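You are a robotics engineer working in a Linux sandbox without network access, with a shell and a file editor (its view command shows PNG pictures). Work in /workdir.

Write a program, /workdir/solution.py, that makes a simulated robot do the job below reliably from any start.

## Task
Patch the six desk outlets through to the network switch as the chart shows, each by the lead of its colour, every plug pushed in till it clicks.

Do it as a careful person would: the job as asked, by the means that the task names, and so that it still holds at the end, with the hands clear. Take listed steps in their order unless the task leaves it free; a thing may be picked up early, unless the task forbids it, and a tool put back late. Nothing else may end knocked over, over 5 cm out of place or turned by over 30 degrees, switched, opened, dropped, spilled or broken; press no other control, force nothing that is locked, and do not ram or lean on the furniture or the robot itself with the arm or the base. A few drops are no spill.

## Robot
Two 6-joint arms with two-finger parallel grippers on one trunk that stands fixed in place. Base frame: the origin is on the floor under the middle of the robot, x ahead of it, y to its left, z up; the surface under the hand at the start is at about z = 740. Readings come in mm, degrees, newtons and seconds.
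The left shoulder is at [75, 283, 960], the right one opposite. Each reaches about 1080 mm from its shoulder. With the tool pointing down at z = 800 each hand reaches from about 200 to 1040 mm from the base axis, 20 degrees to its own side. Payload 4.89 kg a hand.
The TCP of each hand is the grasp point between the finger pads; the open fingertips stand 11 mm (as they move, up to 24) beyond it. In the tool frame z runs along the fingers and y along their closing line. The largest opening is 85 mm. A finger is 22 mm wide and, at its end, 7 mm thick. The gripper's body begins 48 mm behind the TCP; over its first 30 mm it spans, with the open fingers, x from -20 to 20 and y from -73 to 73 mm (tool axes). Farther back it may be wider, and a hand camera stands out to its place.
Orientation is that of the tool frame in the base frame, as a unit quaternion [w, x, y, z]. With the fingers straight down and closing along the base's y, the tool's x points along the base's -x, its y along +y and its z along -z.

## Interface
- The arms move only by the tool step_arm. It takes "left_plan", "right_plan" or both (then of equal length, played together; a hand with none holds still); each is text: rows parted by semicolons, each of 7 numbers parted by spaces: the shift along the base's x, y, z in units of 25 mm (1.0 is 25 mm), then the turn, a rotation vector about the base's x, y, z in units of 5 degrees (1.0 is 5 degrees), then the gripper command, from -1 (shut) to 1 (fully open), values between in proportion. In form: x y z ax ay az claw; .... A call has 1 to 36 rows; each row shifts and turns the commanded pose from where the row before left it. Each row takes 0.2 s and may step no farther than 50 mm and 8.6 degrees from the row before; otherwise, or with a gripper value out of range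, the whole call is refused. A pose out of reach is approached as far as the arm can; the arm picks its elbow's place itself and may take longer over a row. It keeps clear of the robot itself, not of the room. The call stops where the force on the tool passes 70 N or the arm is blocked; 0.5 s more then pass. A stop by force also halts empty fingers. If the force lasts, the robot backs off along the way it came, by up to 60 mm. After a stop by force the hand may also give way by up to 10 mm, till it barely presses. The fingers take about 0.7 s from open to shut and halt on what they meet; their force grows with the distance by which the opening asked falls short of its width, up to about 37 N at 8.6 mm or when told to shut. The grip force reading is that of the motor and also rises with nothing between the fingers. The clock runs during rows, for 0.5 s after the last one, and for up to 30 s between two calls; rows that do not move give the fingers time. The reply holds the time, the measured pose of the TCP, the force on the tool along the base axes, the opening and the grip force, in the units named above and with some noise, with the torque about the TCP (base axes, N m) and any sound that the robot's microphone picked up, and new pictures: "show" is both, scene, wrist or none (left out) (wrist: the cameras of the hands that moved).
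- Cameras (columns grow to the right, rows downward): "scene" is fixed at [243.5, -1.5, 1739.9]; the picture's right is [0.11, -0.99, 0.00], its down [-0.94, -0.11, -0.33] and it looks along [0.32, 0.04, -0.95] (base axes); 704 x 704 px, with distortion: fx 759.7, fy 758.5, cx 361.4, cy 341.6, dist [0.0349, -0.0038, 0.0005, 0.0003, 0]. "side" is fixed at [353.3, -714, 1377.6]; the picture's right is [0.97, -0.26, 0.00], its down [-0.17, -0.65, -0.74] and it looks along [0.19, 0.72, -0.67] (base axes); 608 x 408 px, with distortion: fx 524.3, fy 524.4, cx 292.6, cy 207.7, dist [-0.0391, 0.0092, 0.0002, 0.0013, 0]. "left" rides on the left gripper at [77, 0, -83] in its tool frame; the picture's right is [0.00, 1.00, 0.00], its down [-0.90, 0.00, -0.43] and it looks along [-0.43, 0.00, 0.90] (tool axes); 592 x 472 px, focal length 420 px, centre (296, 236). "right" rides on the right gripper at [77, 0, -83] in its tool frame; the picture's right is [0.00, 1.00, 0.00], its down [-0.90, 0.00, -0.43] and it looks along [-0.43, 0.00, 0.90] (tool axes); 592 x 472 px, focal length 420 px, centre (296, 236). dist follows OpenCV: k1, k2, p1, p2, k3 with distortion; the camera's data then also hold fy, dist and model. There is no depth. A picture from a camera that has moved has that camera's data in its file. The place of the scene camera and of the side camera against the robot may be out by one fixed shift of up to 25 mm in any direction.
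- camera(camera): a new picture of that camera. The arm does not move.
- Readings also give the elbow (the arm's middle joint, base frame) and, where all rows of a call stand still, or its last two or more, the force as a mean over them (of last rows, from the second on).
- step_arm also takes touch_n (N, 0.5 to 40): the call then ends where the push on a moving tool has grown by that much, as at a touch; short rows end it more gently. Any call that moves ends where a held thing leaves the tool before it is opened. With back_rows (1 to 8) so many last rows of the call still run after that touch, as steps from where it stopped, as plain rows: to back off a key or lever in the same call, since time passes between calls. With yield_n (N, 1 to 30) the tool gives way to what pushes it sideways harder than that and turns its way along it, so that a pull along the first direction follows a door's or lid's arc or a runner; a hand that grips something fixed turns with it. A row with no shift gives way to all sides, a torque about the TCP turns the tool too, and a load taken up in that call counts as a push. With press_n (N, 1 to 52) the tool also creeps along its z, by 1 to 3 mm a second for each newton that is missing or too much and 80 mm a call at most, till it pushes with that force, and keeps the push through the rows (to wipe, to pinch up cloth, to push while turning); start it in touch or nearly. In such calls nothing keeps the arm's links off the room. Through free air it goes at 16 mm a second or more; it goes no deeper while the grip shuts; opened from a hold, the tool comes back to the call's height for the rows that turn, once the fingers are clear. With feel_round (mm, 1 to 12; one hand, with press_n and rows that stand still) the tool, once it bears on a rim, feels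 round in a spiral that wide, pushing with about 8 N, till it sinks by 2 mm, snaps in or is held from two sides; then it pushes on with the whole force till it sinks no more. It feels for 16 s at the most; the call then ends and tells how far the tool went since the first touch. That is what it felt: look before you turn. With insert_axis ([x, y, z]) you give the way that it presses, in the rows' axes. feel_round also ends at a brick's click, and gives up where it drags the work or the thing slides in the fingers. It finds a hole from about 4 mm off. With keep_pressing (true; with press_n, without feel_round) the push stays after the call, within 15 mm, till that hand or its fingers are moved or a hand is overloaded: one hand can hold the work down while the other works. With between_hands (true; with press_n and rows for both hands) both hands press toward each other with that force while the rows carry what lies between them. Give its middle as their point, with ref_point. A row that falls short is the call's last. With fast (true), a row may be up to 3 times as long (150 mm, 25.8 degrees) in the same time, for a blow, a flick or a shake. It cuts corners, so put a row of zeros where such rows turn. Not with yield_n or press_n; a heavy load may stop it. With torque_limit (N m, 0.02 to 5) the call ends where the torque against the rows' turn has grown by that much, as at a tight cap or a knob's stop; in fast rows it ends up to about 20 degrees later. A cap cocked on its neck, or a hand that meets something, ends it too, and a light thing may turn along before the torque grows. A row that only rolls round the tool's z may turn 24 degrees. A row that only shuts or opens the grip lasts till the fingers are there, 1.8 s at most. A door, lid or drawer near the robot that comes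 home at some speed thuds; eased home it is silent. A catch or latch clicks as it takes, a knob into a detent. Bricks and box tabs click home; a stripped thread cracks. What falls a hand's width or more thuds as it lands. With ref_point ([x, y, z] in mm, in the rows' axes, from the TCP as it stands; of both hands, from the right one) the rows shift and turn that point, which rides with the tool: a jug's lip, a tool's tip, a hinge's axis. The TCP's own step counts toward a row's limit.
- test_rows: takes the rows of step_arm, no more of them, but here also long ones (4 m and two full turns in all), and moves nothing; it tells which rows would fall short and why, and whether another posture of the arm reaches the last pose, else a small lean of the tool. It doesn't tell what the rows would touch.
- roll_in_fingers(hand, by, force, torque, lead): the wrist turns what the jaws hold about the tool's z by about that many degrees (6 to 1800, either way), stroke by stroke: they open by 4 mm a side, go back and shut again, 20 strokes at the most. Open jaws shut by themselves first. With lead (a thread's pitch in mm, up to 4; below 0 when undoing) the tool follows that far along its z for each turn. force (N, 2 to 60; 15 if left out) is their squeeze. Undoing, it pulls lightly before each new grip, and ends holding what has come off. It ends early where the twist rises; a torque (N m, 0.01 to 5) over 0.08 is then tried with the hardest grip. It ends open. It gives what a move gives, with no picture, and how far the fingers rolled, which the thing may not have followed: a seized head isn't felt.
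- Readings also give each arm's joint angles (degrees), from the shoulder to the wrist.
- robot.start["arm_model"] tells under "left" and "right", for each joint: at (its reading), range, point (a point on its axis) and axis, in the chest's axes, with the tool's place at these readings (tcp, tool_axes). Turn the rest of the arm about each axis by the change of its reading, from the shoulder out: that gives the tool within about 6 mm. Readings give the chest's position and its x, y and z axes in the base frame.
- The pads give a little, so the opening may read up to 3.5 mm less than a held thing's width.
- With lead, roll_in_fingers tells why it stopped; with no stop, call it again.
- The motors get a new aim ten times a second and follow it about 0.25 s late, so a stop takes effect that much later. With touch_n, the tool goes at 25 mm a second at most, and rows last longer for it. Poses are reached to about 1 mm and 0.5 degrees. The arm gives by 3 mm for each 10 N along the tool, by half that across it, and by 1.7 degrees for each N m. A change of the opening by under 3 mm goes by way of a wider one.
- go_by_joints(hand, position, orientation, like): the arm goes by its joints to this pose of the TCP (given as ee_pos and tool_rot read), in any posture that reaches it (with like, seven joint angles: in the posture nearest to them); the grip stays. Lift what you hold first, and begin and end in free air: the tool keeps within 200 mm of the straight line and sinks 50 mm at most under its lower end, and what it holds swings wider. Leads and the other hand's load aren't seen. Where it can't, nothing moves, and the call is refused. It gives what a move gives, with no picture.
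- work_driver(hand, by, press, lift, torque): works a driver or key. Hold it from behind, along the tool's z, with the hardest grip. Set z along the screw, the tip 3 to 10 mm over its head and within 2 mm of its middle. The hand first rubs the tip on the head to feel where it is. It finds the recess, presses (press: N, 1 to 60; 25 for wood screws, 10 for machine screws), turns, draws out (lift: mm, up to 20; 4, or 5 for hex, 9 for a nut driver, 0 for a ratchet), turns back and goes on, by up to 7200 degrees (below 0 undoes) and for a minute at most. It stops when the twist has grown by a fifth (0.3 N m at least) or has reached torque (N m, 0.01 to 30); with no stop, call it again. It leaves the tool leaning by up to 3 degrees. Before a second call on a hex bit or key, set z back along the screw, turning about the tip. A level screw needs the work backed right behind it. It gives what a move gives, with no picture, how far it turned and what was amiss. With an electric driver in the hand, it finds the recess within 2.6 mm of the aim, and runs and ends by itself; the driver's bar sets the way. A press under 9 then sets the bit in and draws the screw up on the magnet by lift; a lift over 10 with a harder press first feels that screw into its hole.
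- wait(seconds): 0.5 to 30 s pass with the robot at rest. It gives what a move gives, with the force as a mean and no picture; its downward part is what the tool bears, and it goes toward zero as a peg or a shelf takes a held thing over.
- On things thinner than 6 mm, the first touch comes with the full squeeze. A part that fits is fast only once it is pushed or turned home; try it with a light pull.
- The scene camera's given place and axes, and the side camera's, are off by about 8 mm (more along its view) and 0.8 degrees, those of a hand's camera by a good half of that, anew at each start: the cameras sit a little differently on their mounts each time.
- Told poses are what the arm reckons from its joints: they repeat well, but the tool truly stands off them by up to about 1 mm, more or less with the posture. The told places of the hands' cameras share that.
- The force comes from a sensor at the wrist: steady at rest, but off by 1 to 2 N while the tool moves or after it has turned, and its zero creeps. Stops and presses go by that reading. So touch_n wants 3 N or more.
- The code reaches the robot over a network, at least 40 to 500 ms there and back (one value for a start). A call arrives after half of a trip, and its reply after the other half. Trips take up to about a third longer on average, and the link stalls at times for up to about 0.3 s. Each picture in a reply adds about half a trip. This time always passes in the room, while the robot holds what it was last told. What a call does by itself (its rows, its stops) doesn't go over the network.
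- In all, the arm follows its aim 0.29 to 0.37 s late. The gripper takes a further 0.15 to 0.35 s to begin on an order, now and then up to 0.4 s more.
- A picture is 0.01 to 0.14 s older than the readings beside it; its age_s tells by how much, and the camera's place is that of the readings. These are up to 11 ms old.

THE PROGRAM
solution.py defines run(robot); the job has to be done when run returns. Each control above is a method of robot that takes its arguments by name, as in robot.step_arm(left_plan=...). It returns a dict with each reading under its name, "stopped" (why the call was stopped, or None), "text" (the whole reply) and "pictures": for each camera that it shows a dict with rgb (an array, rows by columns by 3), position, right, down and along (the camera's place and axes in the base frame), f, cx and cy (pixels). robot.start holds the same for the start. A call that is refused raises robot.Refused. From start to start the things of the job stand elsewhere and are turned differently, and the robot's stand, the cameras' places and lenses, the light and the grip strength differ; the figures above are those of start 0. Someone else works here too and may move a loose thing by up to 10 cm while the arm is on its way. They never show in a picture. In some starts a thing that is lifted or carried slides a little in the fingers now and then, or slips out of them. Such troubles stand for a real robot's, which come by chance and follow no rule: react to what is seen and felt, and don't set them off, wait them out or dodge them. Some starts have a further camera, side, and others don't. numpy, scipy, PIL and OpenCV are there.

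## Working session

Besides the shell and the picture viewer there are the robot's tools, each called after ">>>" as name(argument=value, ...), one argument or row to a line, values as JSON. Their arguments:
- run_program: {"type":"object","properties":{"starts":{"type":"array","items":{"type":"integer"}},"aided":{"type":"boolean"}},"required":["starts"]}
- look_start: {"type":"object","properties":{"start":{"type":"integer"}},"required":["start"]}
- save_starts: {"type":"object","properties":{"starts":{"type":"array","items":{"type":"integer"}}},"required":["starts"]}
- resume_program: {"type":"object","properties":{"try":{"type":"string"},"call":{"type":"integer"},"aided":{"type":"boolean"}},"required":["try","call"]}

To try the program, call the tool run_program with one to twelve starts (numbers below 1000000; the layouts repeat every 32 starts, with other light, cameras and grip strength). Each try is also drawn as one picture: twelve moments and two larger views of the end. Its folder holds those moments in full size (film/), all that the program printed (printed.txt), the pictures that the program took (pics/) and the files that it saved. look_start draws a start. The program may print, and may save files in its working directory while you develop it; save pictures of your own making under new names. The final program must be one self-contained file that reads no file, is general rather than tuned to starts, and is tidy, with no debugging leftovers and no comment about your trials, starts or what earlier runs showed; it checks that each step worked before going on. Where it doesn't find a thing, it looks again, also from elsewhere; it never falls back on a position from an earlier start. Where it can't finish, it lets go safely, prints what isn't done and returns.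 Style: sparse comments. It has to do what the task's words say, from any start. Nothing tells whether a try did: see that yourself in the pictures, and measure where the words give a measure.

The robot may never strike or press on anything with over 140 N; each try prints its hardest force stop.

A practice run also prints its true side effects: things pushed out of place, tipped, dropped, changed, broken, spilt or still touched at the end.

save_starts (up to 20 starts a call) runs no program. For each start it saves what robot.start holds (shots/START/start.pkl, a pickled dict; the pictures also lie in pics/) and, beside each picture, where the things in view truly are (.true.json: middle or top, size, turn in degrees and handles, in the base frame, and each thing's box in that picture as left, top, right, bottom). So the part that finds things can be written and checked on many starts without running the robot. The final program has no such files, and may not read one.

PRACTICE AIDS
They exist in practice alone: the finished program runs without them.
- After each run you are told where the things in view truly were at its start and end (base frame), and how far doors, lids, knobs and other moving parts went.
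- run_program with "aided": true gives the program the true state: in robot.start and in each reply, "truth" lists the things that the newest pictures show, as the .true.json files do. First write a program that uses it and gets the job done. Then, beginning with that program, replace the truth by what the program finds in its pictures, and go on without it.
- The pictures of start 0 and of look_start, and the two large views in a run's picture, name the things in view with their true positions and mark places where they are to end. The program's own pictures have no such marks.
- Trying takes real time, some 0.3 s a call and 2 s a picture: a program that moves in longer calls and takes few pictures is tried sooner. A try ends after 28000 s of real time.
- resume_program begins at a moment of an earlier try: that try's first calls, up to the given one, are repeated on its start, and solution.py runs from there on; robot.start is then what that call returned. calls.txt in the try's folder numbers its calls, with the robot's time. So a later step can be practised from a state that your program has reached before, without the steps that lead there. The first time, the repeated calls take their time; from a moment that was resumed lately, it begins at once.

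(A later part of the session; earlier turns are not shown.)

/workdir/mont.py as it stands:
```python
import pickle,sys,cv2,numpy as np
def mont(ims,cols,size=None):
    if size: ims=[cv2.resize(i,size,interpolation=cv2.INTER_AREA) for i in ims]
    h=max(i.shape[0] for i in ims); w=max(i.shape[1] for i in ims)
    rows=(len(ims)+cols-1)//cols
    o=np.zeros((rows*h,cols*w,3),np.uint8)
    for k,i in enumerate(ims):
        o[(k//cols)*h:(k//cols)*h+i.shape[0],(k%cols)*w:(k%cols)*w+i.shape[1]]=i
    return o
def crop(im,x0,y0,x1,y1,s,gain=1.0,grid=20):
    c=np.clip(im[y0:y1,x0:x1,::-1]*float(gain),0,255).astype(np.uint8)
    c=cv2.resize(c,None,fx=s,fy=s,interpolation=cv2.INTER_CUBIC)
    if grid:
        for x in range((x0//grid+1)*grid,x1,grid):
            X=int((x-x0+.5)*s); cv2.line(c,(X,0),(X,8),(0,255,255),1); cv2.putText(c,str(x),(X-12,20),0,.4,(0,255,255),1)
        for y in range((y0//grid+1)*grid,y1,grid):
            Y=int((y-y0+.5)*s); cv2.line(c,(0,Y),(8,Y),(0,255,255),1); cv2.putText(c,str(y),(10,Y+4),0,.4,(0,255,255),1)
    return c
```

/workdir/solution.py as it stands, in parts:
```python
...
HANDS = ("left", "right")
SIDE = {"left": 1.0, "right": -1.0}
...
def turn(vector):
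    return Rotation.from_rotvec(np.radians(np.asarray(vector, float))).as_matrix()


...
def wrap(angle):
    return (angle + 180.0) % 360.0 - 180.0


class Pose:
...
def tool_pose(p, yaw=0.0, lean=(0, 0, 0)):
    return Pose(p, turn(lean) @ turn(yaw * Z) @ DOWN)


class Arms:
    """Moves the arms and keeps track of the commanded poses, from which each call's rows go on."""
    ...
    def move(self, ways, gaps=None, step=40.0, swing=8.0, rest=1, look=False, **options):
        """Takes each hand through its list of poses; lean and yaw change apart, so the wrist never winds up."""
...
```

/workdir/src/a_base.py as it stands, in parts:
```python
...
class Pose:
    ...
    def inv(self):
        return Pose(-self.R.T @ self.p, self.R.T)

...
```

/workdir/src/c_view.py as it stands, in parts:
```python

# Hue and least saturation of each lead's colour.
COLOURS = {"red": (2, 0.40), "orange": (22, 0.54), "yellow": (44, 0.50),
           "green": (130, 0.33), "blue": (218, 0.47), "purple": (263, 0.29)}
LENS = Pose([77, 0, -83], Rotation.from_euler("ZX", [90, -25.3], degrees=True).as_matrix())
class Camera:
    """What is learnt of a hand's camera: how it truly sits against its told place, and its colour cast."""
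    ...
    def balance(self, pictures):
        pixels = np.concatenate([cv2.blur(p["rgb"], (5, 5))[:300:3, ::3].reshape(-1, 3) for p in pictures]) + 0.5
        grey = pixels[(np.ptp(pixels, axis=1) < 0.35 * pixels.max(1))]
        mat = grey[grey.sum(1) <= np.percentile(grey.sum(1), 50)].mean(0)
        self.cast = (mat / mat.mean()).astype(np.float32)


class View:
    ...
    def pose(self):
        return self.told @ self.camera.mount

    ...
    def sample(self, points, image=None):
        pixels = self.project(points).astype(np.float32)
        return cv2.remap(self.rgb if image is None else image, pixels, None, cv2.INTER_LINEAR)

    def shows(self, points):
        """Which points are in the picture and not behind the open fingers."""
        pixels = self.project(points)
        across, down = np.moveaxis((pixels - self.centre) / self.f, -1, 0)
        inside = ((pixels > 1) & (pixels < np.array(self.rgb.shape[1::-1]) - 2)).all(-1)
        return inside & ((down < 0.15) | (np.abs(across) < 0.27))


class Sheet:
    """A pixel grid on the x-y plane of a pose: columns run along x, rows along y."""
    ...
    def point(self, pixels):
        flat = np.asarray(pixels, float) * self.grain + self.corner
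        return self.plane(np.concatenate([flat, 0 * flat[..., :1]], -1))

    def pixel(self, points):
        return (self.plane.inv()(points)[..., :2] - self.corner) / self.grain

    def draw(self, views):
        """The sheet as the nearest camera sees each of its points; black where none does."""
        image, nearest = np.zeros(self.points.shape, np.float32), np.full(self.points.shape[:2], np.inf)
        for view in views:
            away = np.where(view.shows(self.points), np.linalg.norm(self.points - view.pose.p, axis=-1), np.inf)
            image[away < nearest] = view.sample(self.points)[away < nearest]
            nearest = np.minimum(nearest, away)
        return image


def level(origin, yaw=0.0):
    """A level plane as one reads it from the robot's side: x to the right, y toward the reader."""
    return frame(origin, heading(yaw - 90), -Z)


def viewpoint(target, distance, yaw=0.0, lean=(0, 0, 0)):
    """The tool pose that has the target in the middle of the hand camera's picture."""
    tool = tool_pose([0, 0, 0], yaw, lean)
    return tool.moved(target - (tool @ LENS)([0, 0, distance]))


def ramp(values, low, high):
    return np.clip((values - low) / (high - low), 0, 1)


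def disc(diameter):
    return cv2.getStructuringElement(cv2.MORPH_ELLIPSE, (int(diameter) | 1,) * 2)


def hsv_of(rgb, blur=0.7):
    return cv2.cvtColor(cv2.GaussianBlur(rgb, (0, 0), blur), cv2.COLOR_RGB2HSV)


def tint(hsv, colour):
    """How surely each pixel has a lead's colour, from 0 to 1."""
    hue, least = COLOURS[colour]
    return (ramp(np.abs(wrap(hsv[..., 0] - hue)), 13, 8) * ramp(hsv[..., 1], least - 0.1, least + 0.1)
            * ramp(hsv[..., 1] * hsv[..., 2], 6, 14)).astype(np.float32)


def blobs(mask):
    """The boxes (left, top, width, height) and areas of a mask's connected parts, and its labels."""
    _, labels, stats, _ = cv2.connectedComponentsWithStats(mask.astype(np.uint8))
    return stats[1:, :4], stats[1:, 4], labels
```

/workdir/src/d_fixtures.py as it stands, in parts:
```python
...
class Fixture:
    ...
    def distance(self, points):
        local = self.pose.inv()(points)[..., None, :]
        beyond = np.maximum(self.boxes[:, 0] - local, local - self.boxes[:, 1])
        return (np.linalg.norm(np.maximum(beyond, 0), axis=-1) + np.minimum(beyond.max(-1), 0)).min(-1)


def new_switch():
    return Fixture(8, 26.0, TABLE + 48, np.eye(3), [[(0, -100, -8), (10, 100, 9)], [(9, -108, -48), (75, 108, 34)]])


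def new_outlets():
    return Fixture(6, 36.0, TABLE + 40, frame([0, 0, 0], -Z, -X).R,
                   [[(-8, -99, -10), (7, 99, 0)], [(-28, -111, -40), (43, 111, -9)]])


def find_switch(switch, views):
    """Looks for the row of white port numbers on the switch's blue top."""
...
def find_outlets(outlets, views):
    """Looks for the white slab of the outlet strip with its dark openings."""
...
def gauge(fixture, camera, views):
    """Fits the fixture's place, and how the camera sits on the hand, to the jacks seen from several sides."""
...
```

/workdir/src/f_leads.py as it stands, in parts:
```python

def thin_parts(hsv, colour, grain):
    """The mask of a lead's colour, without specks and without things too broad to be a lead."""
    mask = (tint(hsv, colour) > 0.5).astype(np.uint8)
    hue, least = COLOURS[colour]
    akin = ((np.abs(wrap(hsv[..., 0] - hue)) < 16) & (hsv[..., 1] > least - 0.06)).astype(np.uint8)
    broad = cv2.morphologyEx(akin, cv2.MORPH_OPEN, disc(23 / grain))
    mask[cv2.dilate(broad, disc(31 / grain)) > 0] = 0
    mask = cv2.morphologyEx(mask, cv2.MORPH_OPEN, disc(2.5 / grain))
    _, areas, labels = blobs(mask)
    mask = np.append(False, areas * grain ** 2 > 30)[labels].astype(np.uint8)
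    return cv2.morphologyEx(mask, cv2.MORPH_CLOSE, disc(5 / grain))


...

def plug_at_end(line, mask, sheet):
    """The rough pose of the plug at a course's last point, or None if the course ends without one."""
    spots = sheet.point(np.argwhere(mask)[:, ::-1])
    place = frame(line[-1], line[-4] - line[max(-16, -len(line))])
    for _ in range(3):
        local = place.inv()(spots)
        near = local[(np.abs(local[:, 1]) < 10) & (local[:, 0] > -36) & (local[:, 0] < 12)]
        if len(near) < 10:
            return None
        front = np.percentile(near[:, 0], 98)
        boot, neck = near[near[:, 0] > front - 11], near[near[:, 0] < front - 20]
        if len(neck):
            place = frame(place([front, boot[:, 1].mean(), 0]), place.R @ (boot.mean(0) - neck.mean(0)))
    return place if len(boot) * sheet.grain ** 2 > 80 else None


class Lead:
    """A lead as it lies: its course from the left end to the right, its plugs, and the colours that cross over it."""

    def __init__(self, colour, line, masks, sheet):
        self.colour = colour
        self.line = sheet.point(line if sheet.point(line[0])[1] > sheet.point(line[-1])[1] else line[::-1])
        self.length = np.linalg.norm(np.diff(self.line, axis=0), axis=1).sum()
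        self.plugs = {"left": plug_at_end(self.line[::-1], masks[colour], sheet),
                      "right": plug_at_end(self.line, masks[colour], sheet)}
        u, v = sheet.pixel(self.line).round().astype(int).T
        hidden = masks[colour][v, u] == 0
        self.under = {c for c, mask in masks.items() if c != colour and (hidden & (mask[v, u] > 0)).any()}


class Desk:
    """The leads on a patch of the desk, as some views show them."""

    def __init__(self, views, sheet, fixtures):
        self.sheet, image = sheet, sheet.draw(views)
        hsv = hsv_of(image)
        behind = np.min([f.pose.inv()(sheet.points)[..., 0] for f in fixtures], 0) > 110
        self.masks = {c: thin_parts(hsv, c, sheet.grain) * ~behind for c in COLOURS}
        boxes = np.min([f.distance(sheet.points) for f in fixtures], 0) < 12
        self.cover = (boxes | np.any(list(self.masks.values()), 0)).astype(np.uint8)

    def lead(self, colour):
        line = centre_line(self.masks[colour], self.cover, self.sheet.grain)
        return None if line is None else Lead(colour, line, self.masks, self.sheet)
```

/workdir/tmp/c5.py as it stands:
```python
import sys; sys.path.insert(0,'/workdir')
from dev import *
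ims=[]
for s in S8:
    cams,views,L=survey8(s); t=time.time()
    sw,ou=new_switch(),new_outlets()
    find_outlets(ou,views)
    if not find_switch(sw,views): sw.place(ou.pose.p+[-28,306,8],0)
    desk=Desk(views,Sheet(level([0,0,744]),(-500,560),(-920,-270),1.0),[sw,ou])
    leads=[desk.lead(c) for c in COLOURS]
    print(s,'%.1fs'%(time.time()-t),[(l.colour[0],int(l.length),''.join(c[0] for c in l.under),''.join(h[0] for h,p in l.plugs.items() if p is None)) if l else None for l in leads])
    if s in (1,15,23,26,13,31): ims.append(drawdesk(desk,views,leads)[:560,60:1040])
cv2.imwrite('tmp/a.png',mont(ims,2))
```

View /workdir/tmp/a.png

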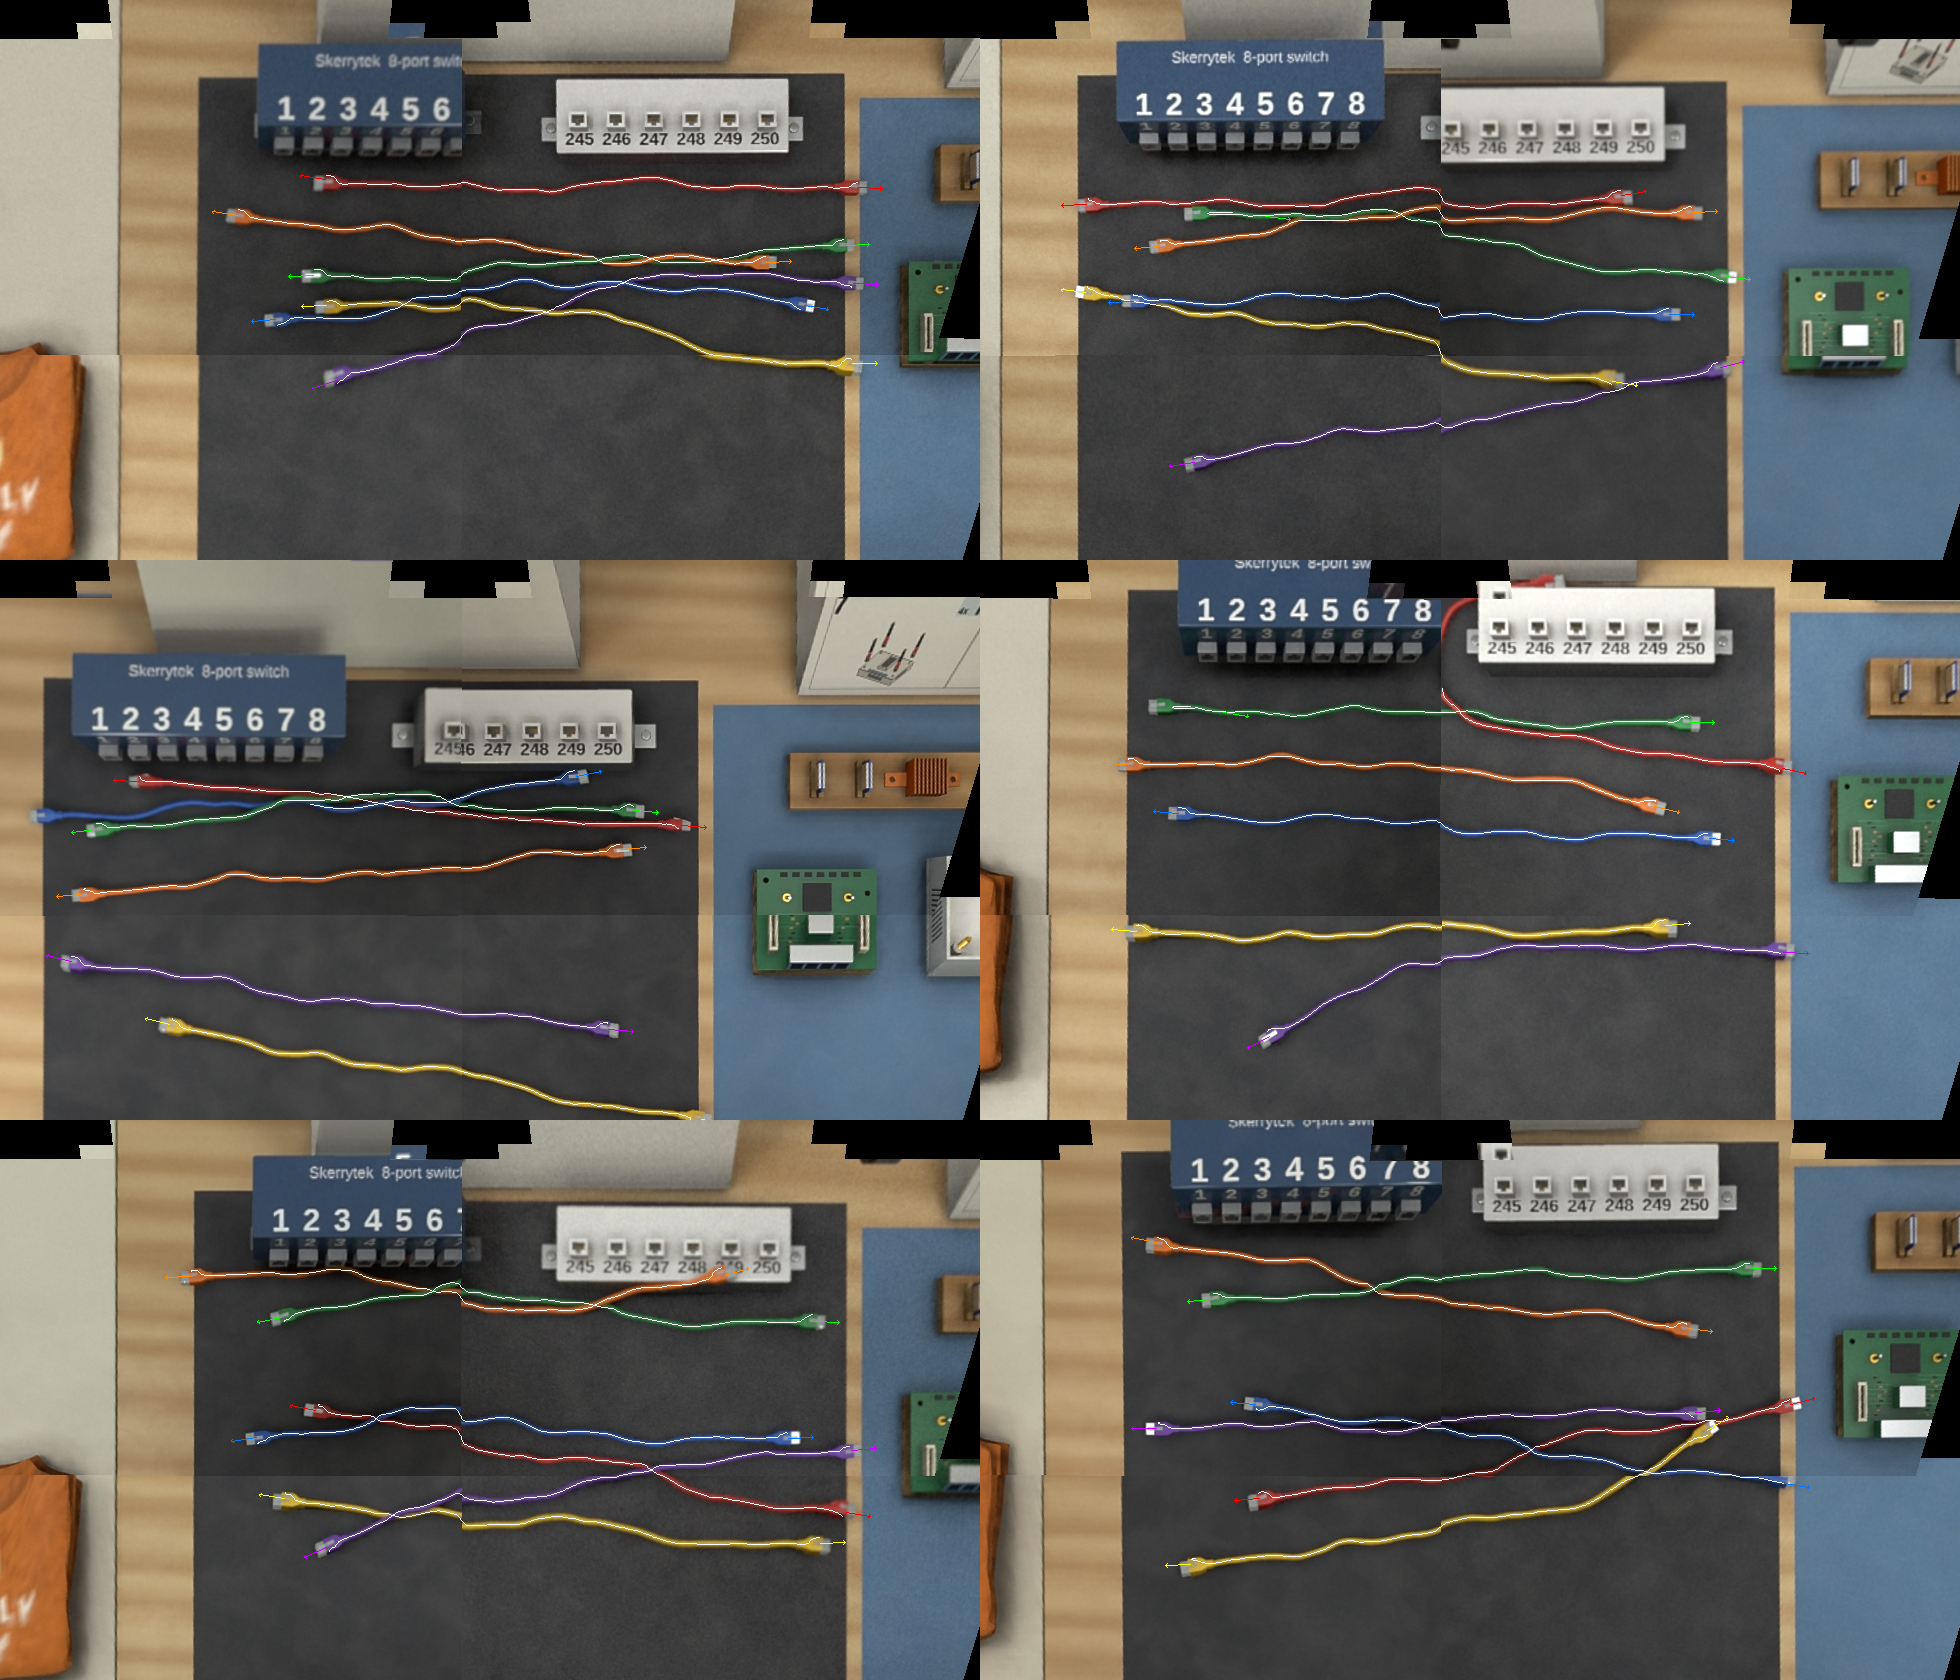

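```bash
cd /workdir && python3 - <<'E'
s=open('src/f_leads.py').read()
a=s.index('def thin_parts'); b=s.index('def plug_at_end')
s=s[:a]+'''def thin_parts(tinted, grain):
    """The mask of a lead's colour, without specks and without things too broad to be a lead."""
    mask = (tinted > 0.5).astype(np.uint8)
    broad = cv2.morphologyEx((tinted > 0.25).astype(np.uint8), cv2.MORPH_OPEN, disc(23 / grain))
    mask[cv2.dilate(broad, disc(31 / grain)) > 0] = 0
    mask = cv2.morphologyEx(cv2.morphologyEx(mask, cv2.MORPH_CLOSE, disc(3 / grain)), cv2.MORPH_OPEN, disc(2.5 / grain))
    _, areas, labels = blobs(mask)
    return np.append(False, areas * grain ** 2 > 25)[labels].astype(np.uint8)


def centre_line(mask, cover, grain):
    """The longest course along a mask, which may pass under what `cover` marks, as pixels 2 mm apart."""
    spots = np.argwhere(mask)[:, ::-1]
    cells = np.unique(spots * grain // 3, axis=0, return_inverse=True)[1].ravel()
    if len(spots) * grain ** 2 < 150 or cells.max() > 3000:
        return None
    spots = np.stack([np.bincount(cells, c) for c in spots.T], 1) / np.bincount(cells)[:, None]
    apart = np.linalg.norm(spots[:, None] - spots, axis=-1) * grain
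    links = np.where(apart < 8, apart, 0)
    bare = cv2.dilate(cover | mask, disc(9 / grain)) == 0
    for a, b in zip(*minimum_spanning_tree(apart).nonzero()):
        if 8 <= apart[a, b] < 220:
            u, v = np.linspace(spots[a], spots[b], 30).round().astype(int).T
            links[a, b] = apart[a, b] * (bare[v, u].mean() < 0.25 + 8 / apart[a, b])
    links = sparse.csr_matrix(links)
    courses, groups = [], connected_components(links, directed=False)[1]
    for group in np.argsort(-np.bincount(groups))[:3]:
        reach = [(groups == group) * 1.0]
        for _ in range(3):
            reach.append(np.nan_to_num(dijkstra(links, False, np.argmax(reach[-1])), posinf=-1))
        courses.append((reach[-1].max(), reach[-1], reach[-2]))
    length, forth, back = max(courses, key=lambda c: c[0])
    if length < 30:
        return None
    on = (forth >= 0) & (forth + back < length + 20)
    marks, spots = (forth - back + length)[on] / 2, spots[on]
    weights = np.exp(-0.5 * ((marks[:, None] - marks) / 3.0) ** 2)
    weights /= weights.sum(1, keepdims=True)
    marks, spots = weights @ marks, weights @ spots
    order = np.argsort(marks)
    return np.stack([np.interp(np.arange(marks.min(), marks.max(), 2.0), marks[order], c[order]) for c in spots.T], 1)


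'''+s[b:]
a=s.index('class Lead')
s=s[:a]+'''class Lead:
    """A lead as it lies: its course from the left end to the right, its plugs, and the colours that cross over it."""

    def __init__(self, colour, line, desk):
        sheet, mask = desk.sheet, desk.masks[colour]
        self.colour = colour
        self.line = sheet.point(line if sheet.point(line[0])[1] > sheet.point(line[-1])[1] else line[::-1])
        self.length = np.linalg.norm(np.diff(self.line, axis=0), axis=1).sum()
        self.plugs = {"left": plug_at_end(self.line[::-1], mask, sheet), "right": plug_at_end(self.line, mask, sheet)}
        u, v = sheet.pixel(self.line).round().astype(int).T
        hidden = desk.tints[colour][v, u] < 0.4
        self.under = {c for c in COLOURS if (hidden & (desk.tints[c][v, u] > 0.5)).any()}


class Desk:
    """The leads on a patch of the desk, as some views show them."""

    def __init__(self, views, sheet, switch, outlets):
        self.sheet = sheet
        hsv = hsv_of(sheet.draw(views, switch.hides))
        behind = outlets.pose.inv()(sheet.points)[..., 0] > 110
        self.tints = {c: tint(hsv, c) * ~behind for c in COLOURS}
        self.masks = {c: thin_parts(self.tints[c], sheet.grain) for c in COLOURS}
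        unseen = (hsv[..., 2] < 1) | (outlets.distance(sheet.points) < 12)
        self.cover = (unseen | np.any(list(self.masks.values()), 0)).astype(np.uint8)

    def lead(self, colour):
        line = centre_line(self.masks[colour], self.cover, self.sheet.grain)
        return None if line is None else Lead(colour, line, self)
'''
open('src/f_leads.py','w').write(s)
s=open('src/c_view.py').read()
s=s.replace('''    def draw(self, views):''','''    def draw(self, views, hides=None):''').replace('''            away = np.where(view.shows(self.points), np.linalg.norm(self.points - view.pose.p, axis=-1), np.inf)
''','''            away = np.where(view.shows(self.points), np.linalg.norm(self.points - view.pose.p, axis=-1), np.inf)
            if hides:
                away[hides(view.pose.p, self.points)] = np.inf
''')
open('src/c_view.py','w').write(s)
s=open('src/d_fixtures.py').read()
s=s.replace('''

def new_switch''','''
    def hides(self, eye, points):
        """Which points lie behind the fixture's body."""
        eye, points = self.pose.inv()(eye), self.pose.inv()(points)
        low, high = ((side - eye) / (points - eye + 1e-9) for side in self.boxes[-1])
        return np.minimum(low, high).max(-1) < np.minimum(np.maximum(low, high).min(-1), 1)


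def new_switch''').replace("[(9, -108, -48), (75, 108, 34)]","[(9, -113, -17), (78, 113, 27)]")
open('src/d_fixtures.py','w').write(s)
E
sed -i 's/1.0),\[sw,ou\])/1.0),sw,ou)/; s/if s in (1,15,23,26,13,31)/if s in (5,15,23,31)/' tmp/c5.py; python3 tmp/c5.py
```

```text
1 3.8s [('r', 540, '', ''), ('o', 538, 'gy', ''), ('y', 543, '', ''), ('g', 542, 'oy', ''), ('b', 540, 'y', ''), ('p', 543, 'yb', '')]
5 5.6s [('r', 543, '', ''), ('o', 539, 'r', ''), ('y', 541, '', ''), ('g', 543, 'b', ''), ('b', 539, '', ''), ('p', 538, '', '')]
6 4.7s [('r', 554, '', ''), ('o', 557, '', ''), ('y', 555, '', ''), ('g', 553, '', ''), ('b', 559, '', ''), ('p', 556, '', '')]
13 3.9s [('r', 550, '', ''), ('o', 550, 'y', ''), ('y', 548, 'b', ''), ('g', 549, 'oy', ''), ('b', 553, '', ''), ('p', 545, '', '')]
15 4.2s [('r', 545, 'gopb', ''), ('o', 548, '', ''), ('y', 547, '', ''), ('g', 311, 'b', 'l'), ('b', 546, 'g', ''), ('p', 548, '', '')]
16 5.0s [('r', 552, '', ''), ('o', 552, '', ''), ('y', 549, '', ''), ('g', 549, '', ''), ('b', 552, '', ''), ('p', 549, '', '')]
19 3.5s [('r', 550, 'pb', ''), ('o', 551, '', ''), ('y', 556, '', ''), ('g', 549, '', ''), ('b', 548, '', ''), ('p', 551, '', '')]
20 5.0s [('r', 543, '', ''), ('o', 539, 'gy', ''), ('y', 543, '', ''), ('g', 542, '', ''), ('b', 539, '', ''), ('p', 543, '', '')]
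23 4.7s [('r', 358, '', 'l'), ('o', 538, '', ''), ('y', 540, '', ''), ('g', 539, 'or', ''), ('b', 539, '', ''), ('p', 538, '', '')]
25 3.2s [('r', 573, '', ''), ('o', 548, 'r', ''), ('y', 549, '', ''), ('g', 552, 'or', ''), ('b', 552, 'r', ''), ('p', 550, '', '')]
26 4.4s [('r', 558, 'pb', ''), ('o', 554, 'gy', ''), ('y', 554, 'p', ''), ('g', 546, 'oy', ''), ('b', 555, '', ''), ('p', 548, '', '')]
31 3.7s [('r', 548, 'b', ''), ('o', 547, 'gy', ''), ('y', 549, '', ''), ('g', 548, '', ''), ('b', 541, 'yp', ''), ('p', 544, '', '')]
```

View /workdir/tmp/a.png

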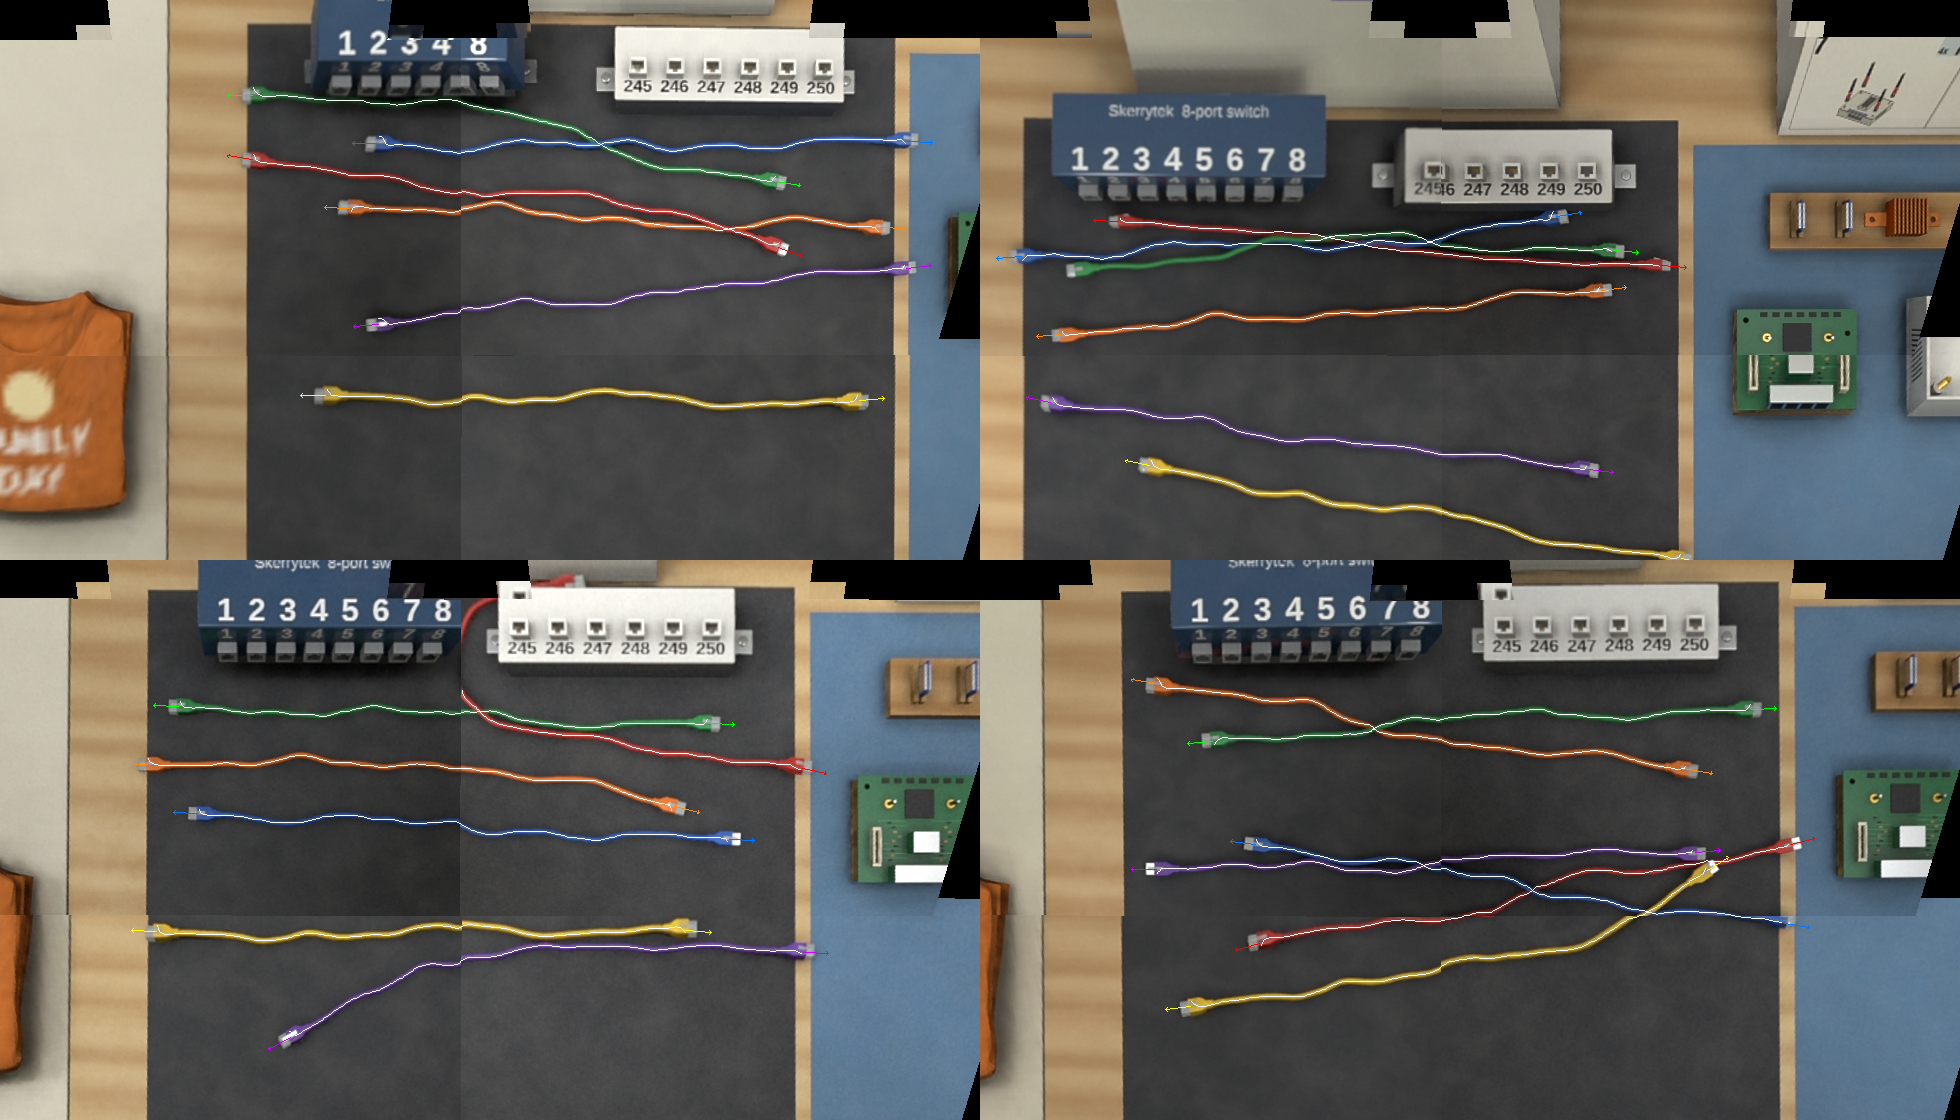

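```bash
cd /workdir && python3 - <<'E'
s=open('src/c_view.py').read()
a=s.index('# Hue and'); b=s.index('LENS =')
s=s[:a]+'''# Middle and half width of each lead colour's hue, and its least saturation.
COLOURS = {"red": (-6, 17, 0.36), "orange": (21, 9.5, 0.54), "yellow": (50, 13, 0.48),
           "green": (130, 38, 0.27), "blue": (224, 14, 0.46), "purple": (272, 26, 0.24)}
'''+s[b:]
s=s.replace('''    hue, least = COLOURS[colour]
    return (ramp(np.abs(wrap(hsv[..., 0] - hue)), 13, 8) * ramp''','''    hue, spread, least = COLOURS[colour]
    return (ramp(np.abs(wrap(hsv[..., 0] - hue)), spread + 2, spread - 2) * ramp''')
open('src/c_view.py','w').write(s)
s=open('src/f_leads.py').read()
a=s.index('class Lead'); b=s.index('class Desk')
s=s[:a]+'''class Lead:
    """A lead as it lies: its course from the left end to the right, and its plugs."""

    def __init__(self, colour, line, desk):
        sheet, mask = desk.sheet, desk.masks[colour]
        self.colour = colour
        self.line = sheet.point(line if sheet.point(line[0])[1] > sheet.point(line[-1])[1] else line[::-1])
        self.length = 2.0 * len(line)
        self.plugs = {"left": plug_at_end(self.line[::-1], mask, sheet), "right": plug_at_end(self.line, mask, sheet)}
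        u, v = sheet.pixel(self.line).round().astype(int).T
        noses = [plug([a, 0, 0]) for plug in self.plugs.values() if plug for a in range(-6, 9, 2)]
        self.body = np.vstack([self.line, *noses])
        self.seen = np.append(desk.tints[colour][v, u], [0.7] * len(noses))

    def crossings_under(self, other):
        """At how many places the other lead lies on this one."""
        apart, nearest = cKDTree(other.body).query(self.body)
        places, count = ndimage.label(ndimage.binary_closing(apart < 3.5, np.ones(5)) | (apart < 3.5))
        return sum((self.seen - other.seen[nearest])[places == k + 1].min() < -0.4 for k in range(count))


'''+s[b:]
open('src/f_leads.py','w').write(s)
E
cat > src/e_chart.py <<'E'


def ink_of(rgb, grain):
    """How much darker than the ground round it each grey pixel is."""
    grey = rgb.mean(-1)
    ground = cv2.morphologyEx(grey, cv2.MORPH_CLOSE, disc(9 / grain))
    coloured = cv2.dilate(np.max([tint(hsv_of(rgb), c) for c in COLOURS], 0), disc(2 / grain))
    return ((1 - grey / (ground + 1)) * (1 - coloured)).astype(np.float32)


def writing_in(ink, least_height):
    """The part of a strip that holds its tall marks, or None."""
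    boxes, _, _ = blobs(ink > max(0.5 * np.percentile(ink, 99.5), 0.15))
    boxes = boxes[(boxes[:, 3] > least_height) & (boxes[:, 3] < len(ink) - 1)]
    if not len(boxes):
        return None
    (left, top), (right, bottom) = boxes[:, :2].min(0), (boxes[:, :2] + boxes[:, 2:]).max(0)
    return ink[top:bottom, left:right]


def likeness(writing, strip, height):
    """How well some writing, brought to a height in pixels, matches what is printed in a strip."""
    best, strip = 0.0, cv2.GaussianBlur(strip, (0, 0), height / 25)
    for tall, wide in itertools.product((0.95, 1.0, 1.05), (0.92, 1.0, 1.08)):
        scale = tall * height / len(writing)
        model = np.pad(cv2.resize(writing, None, fx=scale * wide, fy=scale, interpolation=cv2.INTER_CUBIC), 4)
        if model.shape[1] <= strip.shape[1]:
            model = cv2.GaussianBlur(model, (0, 0), height / 25)
            best = max(best, cv2.matchTemplate(strip, model, cv2.TM_CCOEFF_NORMED).max())
    return best


def jack_numbers(fixture, view, offset, size, light):
    """The strips in which a fixture's jacks are numbered, and the height of the numbers in pixels."""
    strips = []
    for index in range(fixture.count):
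        middle = fixture.jack(index).p + fixture.pose.R @ offset
        sheet = Sheet(level(middle, fixture.yaw), (-size[0], size[0]), (-size[1], size[1]), 0.3)
        rgb = view.sample(sheet.points)
        strips.append(ink_of(np.repeat(300 - rgb[..., :1], 3, -1) if light else rgb, 0.3))
    heights = [len(w) for w in (writing_in(strip, 25) for strip in strips) if w is not None]
    return [np.pad(strip, 8) for strip in strips], np.median(heights or [1])


def chart_rows(view, middle, yaw):
    """For each colour's bar on the chart, the writing to its left and to its right."""
    sheet = Sheet(level(middle, yaw) @ Pose(R=turn([-75, 0, 0])), (-330, 330), (-170, 150), 0.6)
    rgb = sheet.draw([view])
    hsv, ink, rows = hsv_of(rgb), ink_of(rgb, 0.6), {}
    for colour in COLOURS:
        boxes, areas, _ = blobs(cv2.morphologyEx((tint(hsv, colour) > 0.5).astype(np.uint8), cv2.MORPH_CLOSE, disc(5)))
        bars = [(area, *box) for box, area in zip(boxes, areas) if 4 < box[2] / box[3] < 12 and 170 < box[2] < 450]
        if bars:
            _, left, top, width, height = max(bars)
            band = ink[max(top - height // 4, 0):top + height + height // 4]
            sides = band[:, max(left - width * 11 // 20, 0):left], band[:, left + width:left + width * 27 // 20]
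            rows[colour] = [writing_in(side, 0.6 * height) if side.size else None for side in sides]
    return {colour: row for colour, row in rows.items() if all(w is not None for w in row)}


def match_numbers(writings, strips, height):
    """Gives each writing its own jack; None unless every other way of doing so fits clearly worse."""
    scores = np.array([[likeness(w, strip, height) for strip in strips] for w in writings])
    rows, jacks = linear_sum_assignment(-scores)
    trace("match", jacks, scores[rows, jacks].round(2))
    for row, jack in zip(rows, jacks):
        others = scores.copy()
        others[row, jack] = -1
        trace("margin", round(scores[rows, jacks].sum() - others[linear_sum_assignment(-others)].sum(), 3))
        if others[linear_sum_assignment(-others)].sum() > scores[rows, jacks].sum() - 0.02:
            return None
    return jacks if np.median(scores[rows, jacks]) > 0.7 else None
E
cat > src/j_job.py <<'E'


class Job:
    def __init__(self, robot):
        self.arms = Arms(robot)
        self.cameras = {h: Camera() for h in HANDS}
        self.switch, self.outlets = new_switch(), new_outlets()
        self.fixtures = {"left": self.switch, "right": self.outlets}

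    def look(self, ways, gaps=None):
        self.arms.move(ways, gaps, rest=2, look=True)
        note_pictures(self.arms.reply["pictures"])
        return {h: View(self.arms.reply["pictures"][h], self.cameras[h]) for h in ways}

    def find_fixtures(self):
        for x, y in ((700, -30), (760, -130), (640, 70), (780, 70), (620, -130)):
            self.look({h: tool_pose([x, y + 160 * SIDE[h], 1090]) for h in HANDS})
            views = []
            for hand, camera in self.cameras.items():
                camera.balance([self.arms.reply["pictures"][hand]])
                views.append(View(self.arms.reply["pictures"][hand], camera))
            if find_switch(self.switch, views) and find_outlets(self.outlets, views[::-1][:1]):
                return True
        return False
E
cat > src/z_exp.py <<'E'


import pickle
PICS=[]
def note_pictures(p): PICS.append(p)
def trace(*a): print(*a)
def run(robot):
    np.set_printoptions(precision=2,suppress=True,linewidth=200)
    j=Job(robot); a=j.arms
    if not j.find_fixtures(): print('no fixtures'); return
    print('coarse',len(PICS),j.switch.pose.p,j.outlets.pose.p)
    sights={'left':[(280,0,0),(210,0,22),(190,55,30),(180,0,40),(230,-55,30)],'right':[(230,0,0),(260,0,12),(220,70,12),(200,0,30),(220,-70,12)]}
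    views={h:[] for h in HANDS}
    for k in range(5):
        v=j.look({h:viewpoint(j.fixtures[h].pose.p,sights[h][k][0],sights[h][k][1],[0,-sights[h][k][2],0]) for h in HANDS})
        if a.reply['stopped']: print(a.reply['stopped'])
        for h in HANDS: views[h].append(v[h])
    for h in HANDS: print(gauge(j.fixtures[h],j.cameras[h],views[h]))
    mid=(j.switch.pose.p+j.outlets.pose.p)/2
    j.look({'left':tool_pose([mid[0]-165,mid[1]+300,1060]),'right':tool_pose([mid[0]-165,mid[1],1060],0,[0,-58,0])})
    vs=[]
    for x in (mid[0]-80,mid[0]-380): vs+=j.look({h:tool_pose([x,-25+205*SIDE[h],1090]) for h in HANDS}).values()
    desk=Desk(vs,Sheet(level([0,0,744]),(-500,560),(-920,-270),1.0),j.switch,j.outlets)
    meta={'n':len(PICS),'mount':{h:(c.mount.p,c.mount.R,c.cast) for h,c in j.cameras.items()},'fix':{h:(f.pose.p,f.yaw) for h,f in j.fixtures.items()},'plugs':[]}
    for c in COLOURS:
        l=desk.lead(c)
        if l is None or not all(l.plugs.values()) or l.plugs['left'].p[1]-l.plugs['right'].p[1]<300: print('skip',c); continue
        meta['plugs'].append((c,{h:(p.p,p.R) for h,p in l.plugs.items()}))
        for off in (1,-1):
            j.look({h:viewpoint(l.plugs[h].p,255,90,[-20+12*off,16*off,0]) for h in HANDS})
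    pickle.dump((meta,PICS),open('log.pkl','wb'))
E
cat > build.sh <<'E'
#!/bin/sh
cd /workdir && cat src/*.py > solution.py && python3 -c "import solution" && rm -rf __pycache__ && wc -l solution.py
E
chmod +x build.sh; ./build.sh
sed -i "s/''.join(c\[0\] for c in l.under)/''.join(o.colour[0]*l.crossings_under(o) for o in leads if o and o is not l)/" tmp/c5.py; python3 tmp/c5.py
python3 - <<'E'
from dev import *
for off in (1,-1):
    t=viewpoint(np.array([0,0,745.]),255,90,[-20+12*off,16*off,0]); print(t.p,(t@LENS).p)
E
```

```text
620 solution.py
1 4.0s [('r', 534, '', ''), ('o', 534, 'g', ''), ('y', 536, '', ''), ('g', 540, 'oo', ''), ('b', 538, 'y', ''), ('p', 538, 'yb', '')]
5 5.6s [('r', 540, '', ''), ('o', 534, 'r', ''), ('y', 534, '', ''), ('g', 538, 'b', ''), ('b', 530, '', ''), ('p', 536, '', '')]
6 5.4s [('r', 552, '', ''), ('o', 554, 'g', ''), ('y', 550, '', ''), ('g', 550, '', ''), ('b', 548, '', ''), ('p', 552, '', '')]
13 4.9s [('r', 542, '', ''), ('o', 542, '', ''), ('y', 546, 'b', ''), ('g', 546, 'o', ''), ('b', 548, '', ''), ('p', 540, '', '')]
15 3.3s [('r', 544, 'gb', ''), ('o', 544, '', ''), ('y', 544, '', ''), ('g', 542, 'b', ''), ('b', 542, 'g', ''), ('p', 544, '', '')]
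16 3.2s [('r', 544, '', ''), ('o', 544, '', ''), ('y', 544, '', ''), ('g', 542, '', ''), ('b', 542, '', ''), ('p', 544, '', '')]
19 3.3s [('r', 550, 'b', ''), ('o', 546, '', ''), ('y', 552, '', ''), ('g', 546, '', ''), ('b', 544, '', ''), ('p', 548, '', '')]
20 3.1s [('r', 536, '', ''), ('o', 536, 'g', ''), ('y', 536, '', ''), ('g', 540, '', ''), ('b', 538, '', ''), ('p', 538, '', '')]
23 4.5s [('r', 356, '', ''), ('o', 534, '', ''), ('y', 532, '', ''), ('g', 534, 'r', ''), ('b', 534, '', ''), ('p', 532, '', '')]
25 5.7s [('r', 564, '', ''), ('o', 544, 'r', ''), ('y', 544, '', ''), ('g', 556, 'r', ''), ('b', 546, 'r', ''), ('p', 546, '', '')]
26 4.8s [('r', 552, 'bp', ''), ('o', 544, 'g', ''), ('y', 542, 'p', ''), ('g', 544, 'o', ''), ('b', 544, '', ''), ('p', 540, '', '')]
31 4.6s [('r', 546, 'b', ''), ('o', 544, 'g', ''), ('y', 544, '', ''), ('g', 542, '', ''), ('b', 540, 'yp', ''), ('p', 540, '', '')]
[ 41.15 -11.4  889.8 ] [ 65.45 -76.25 979.37]
[-40.99  50.   881.42] [-68.5   28.03 989.02]
```

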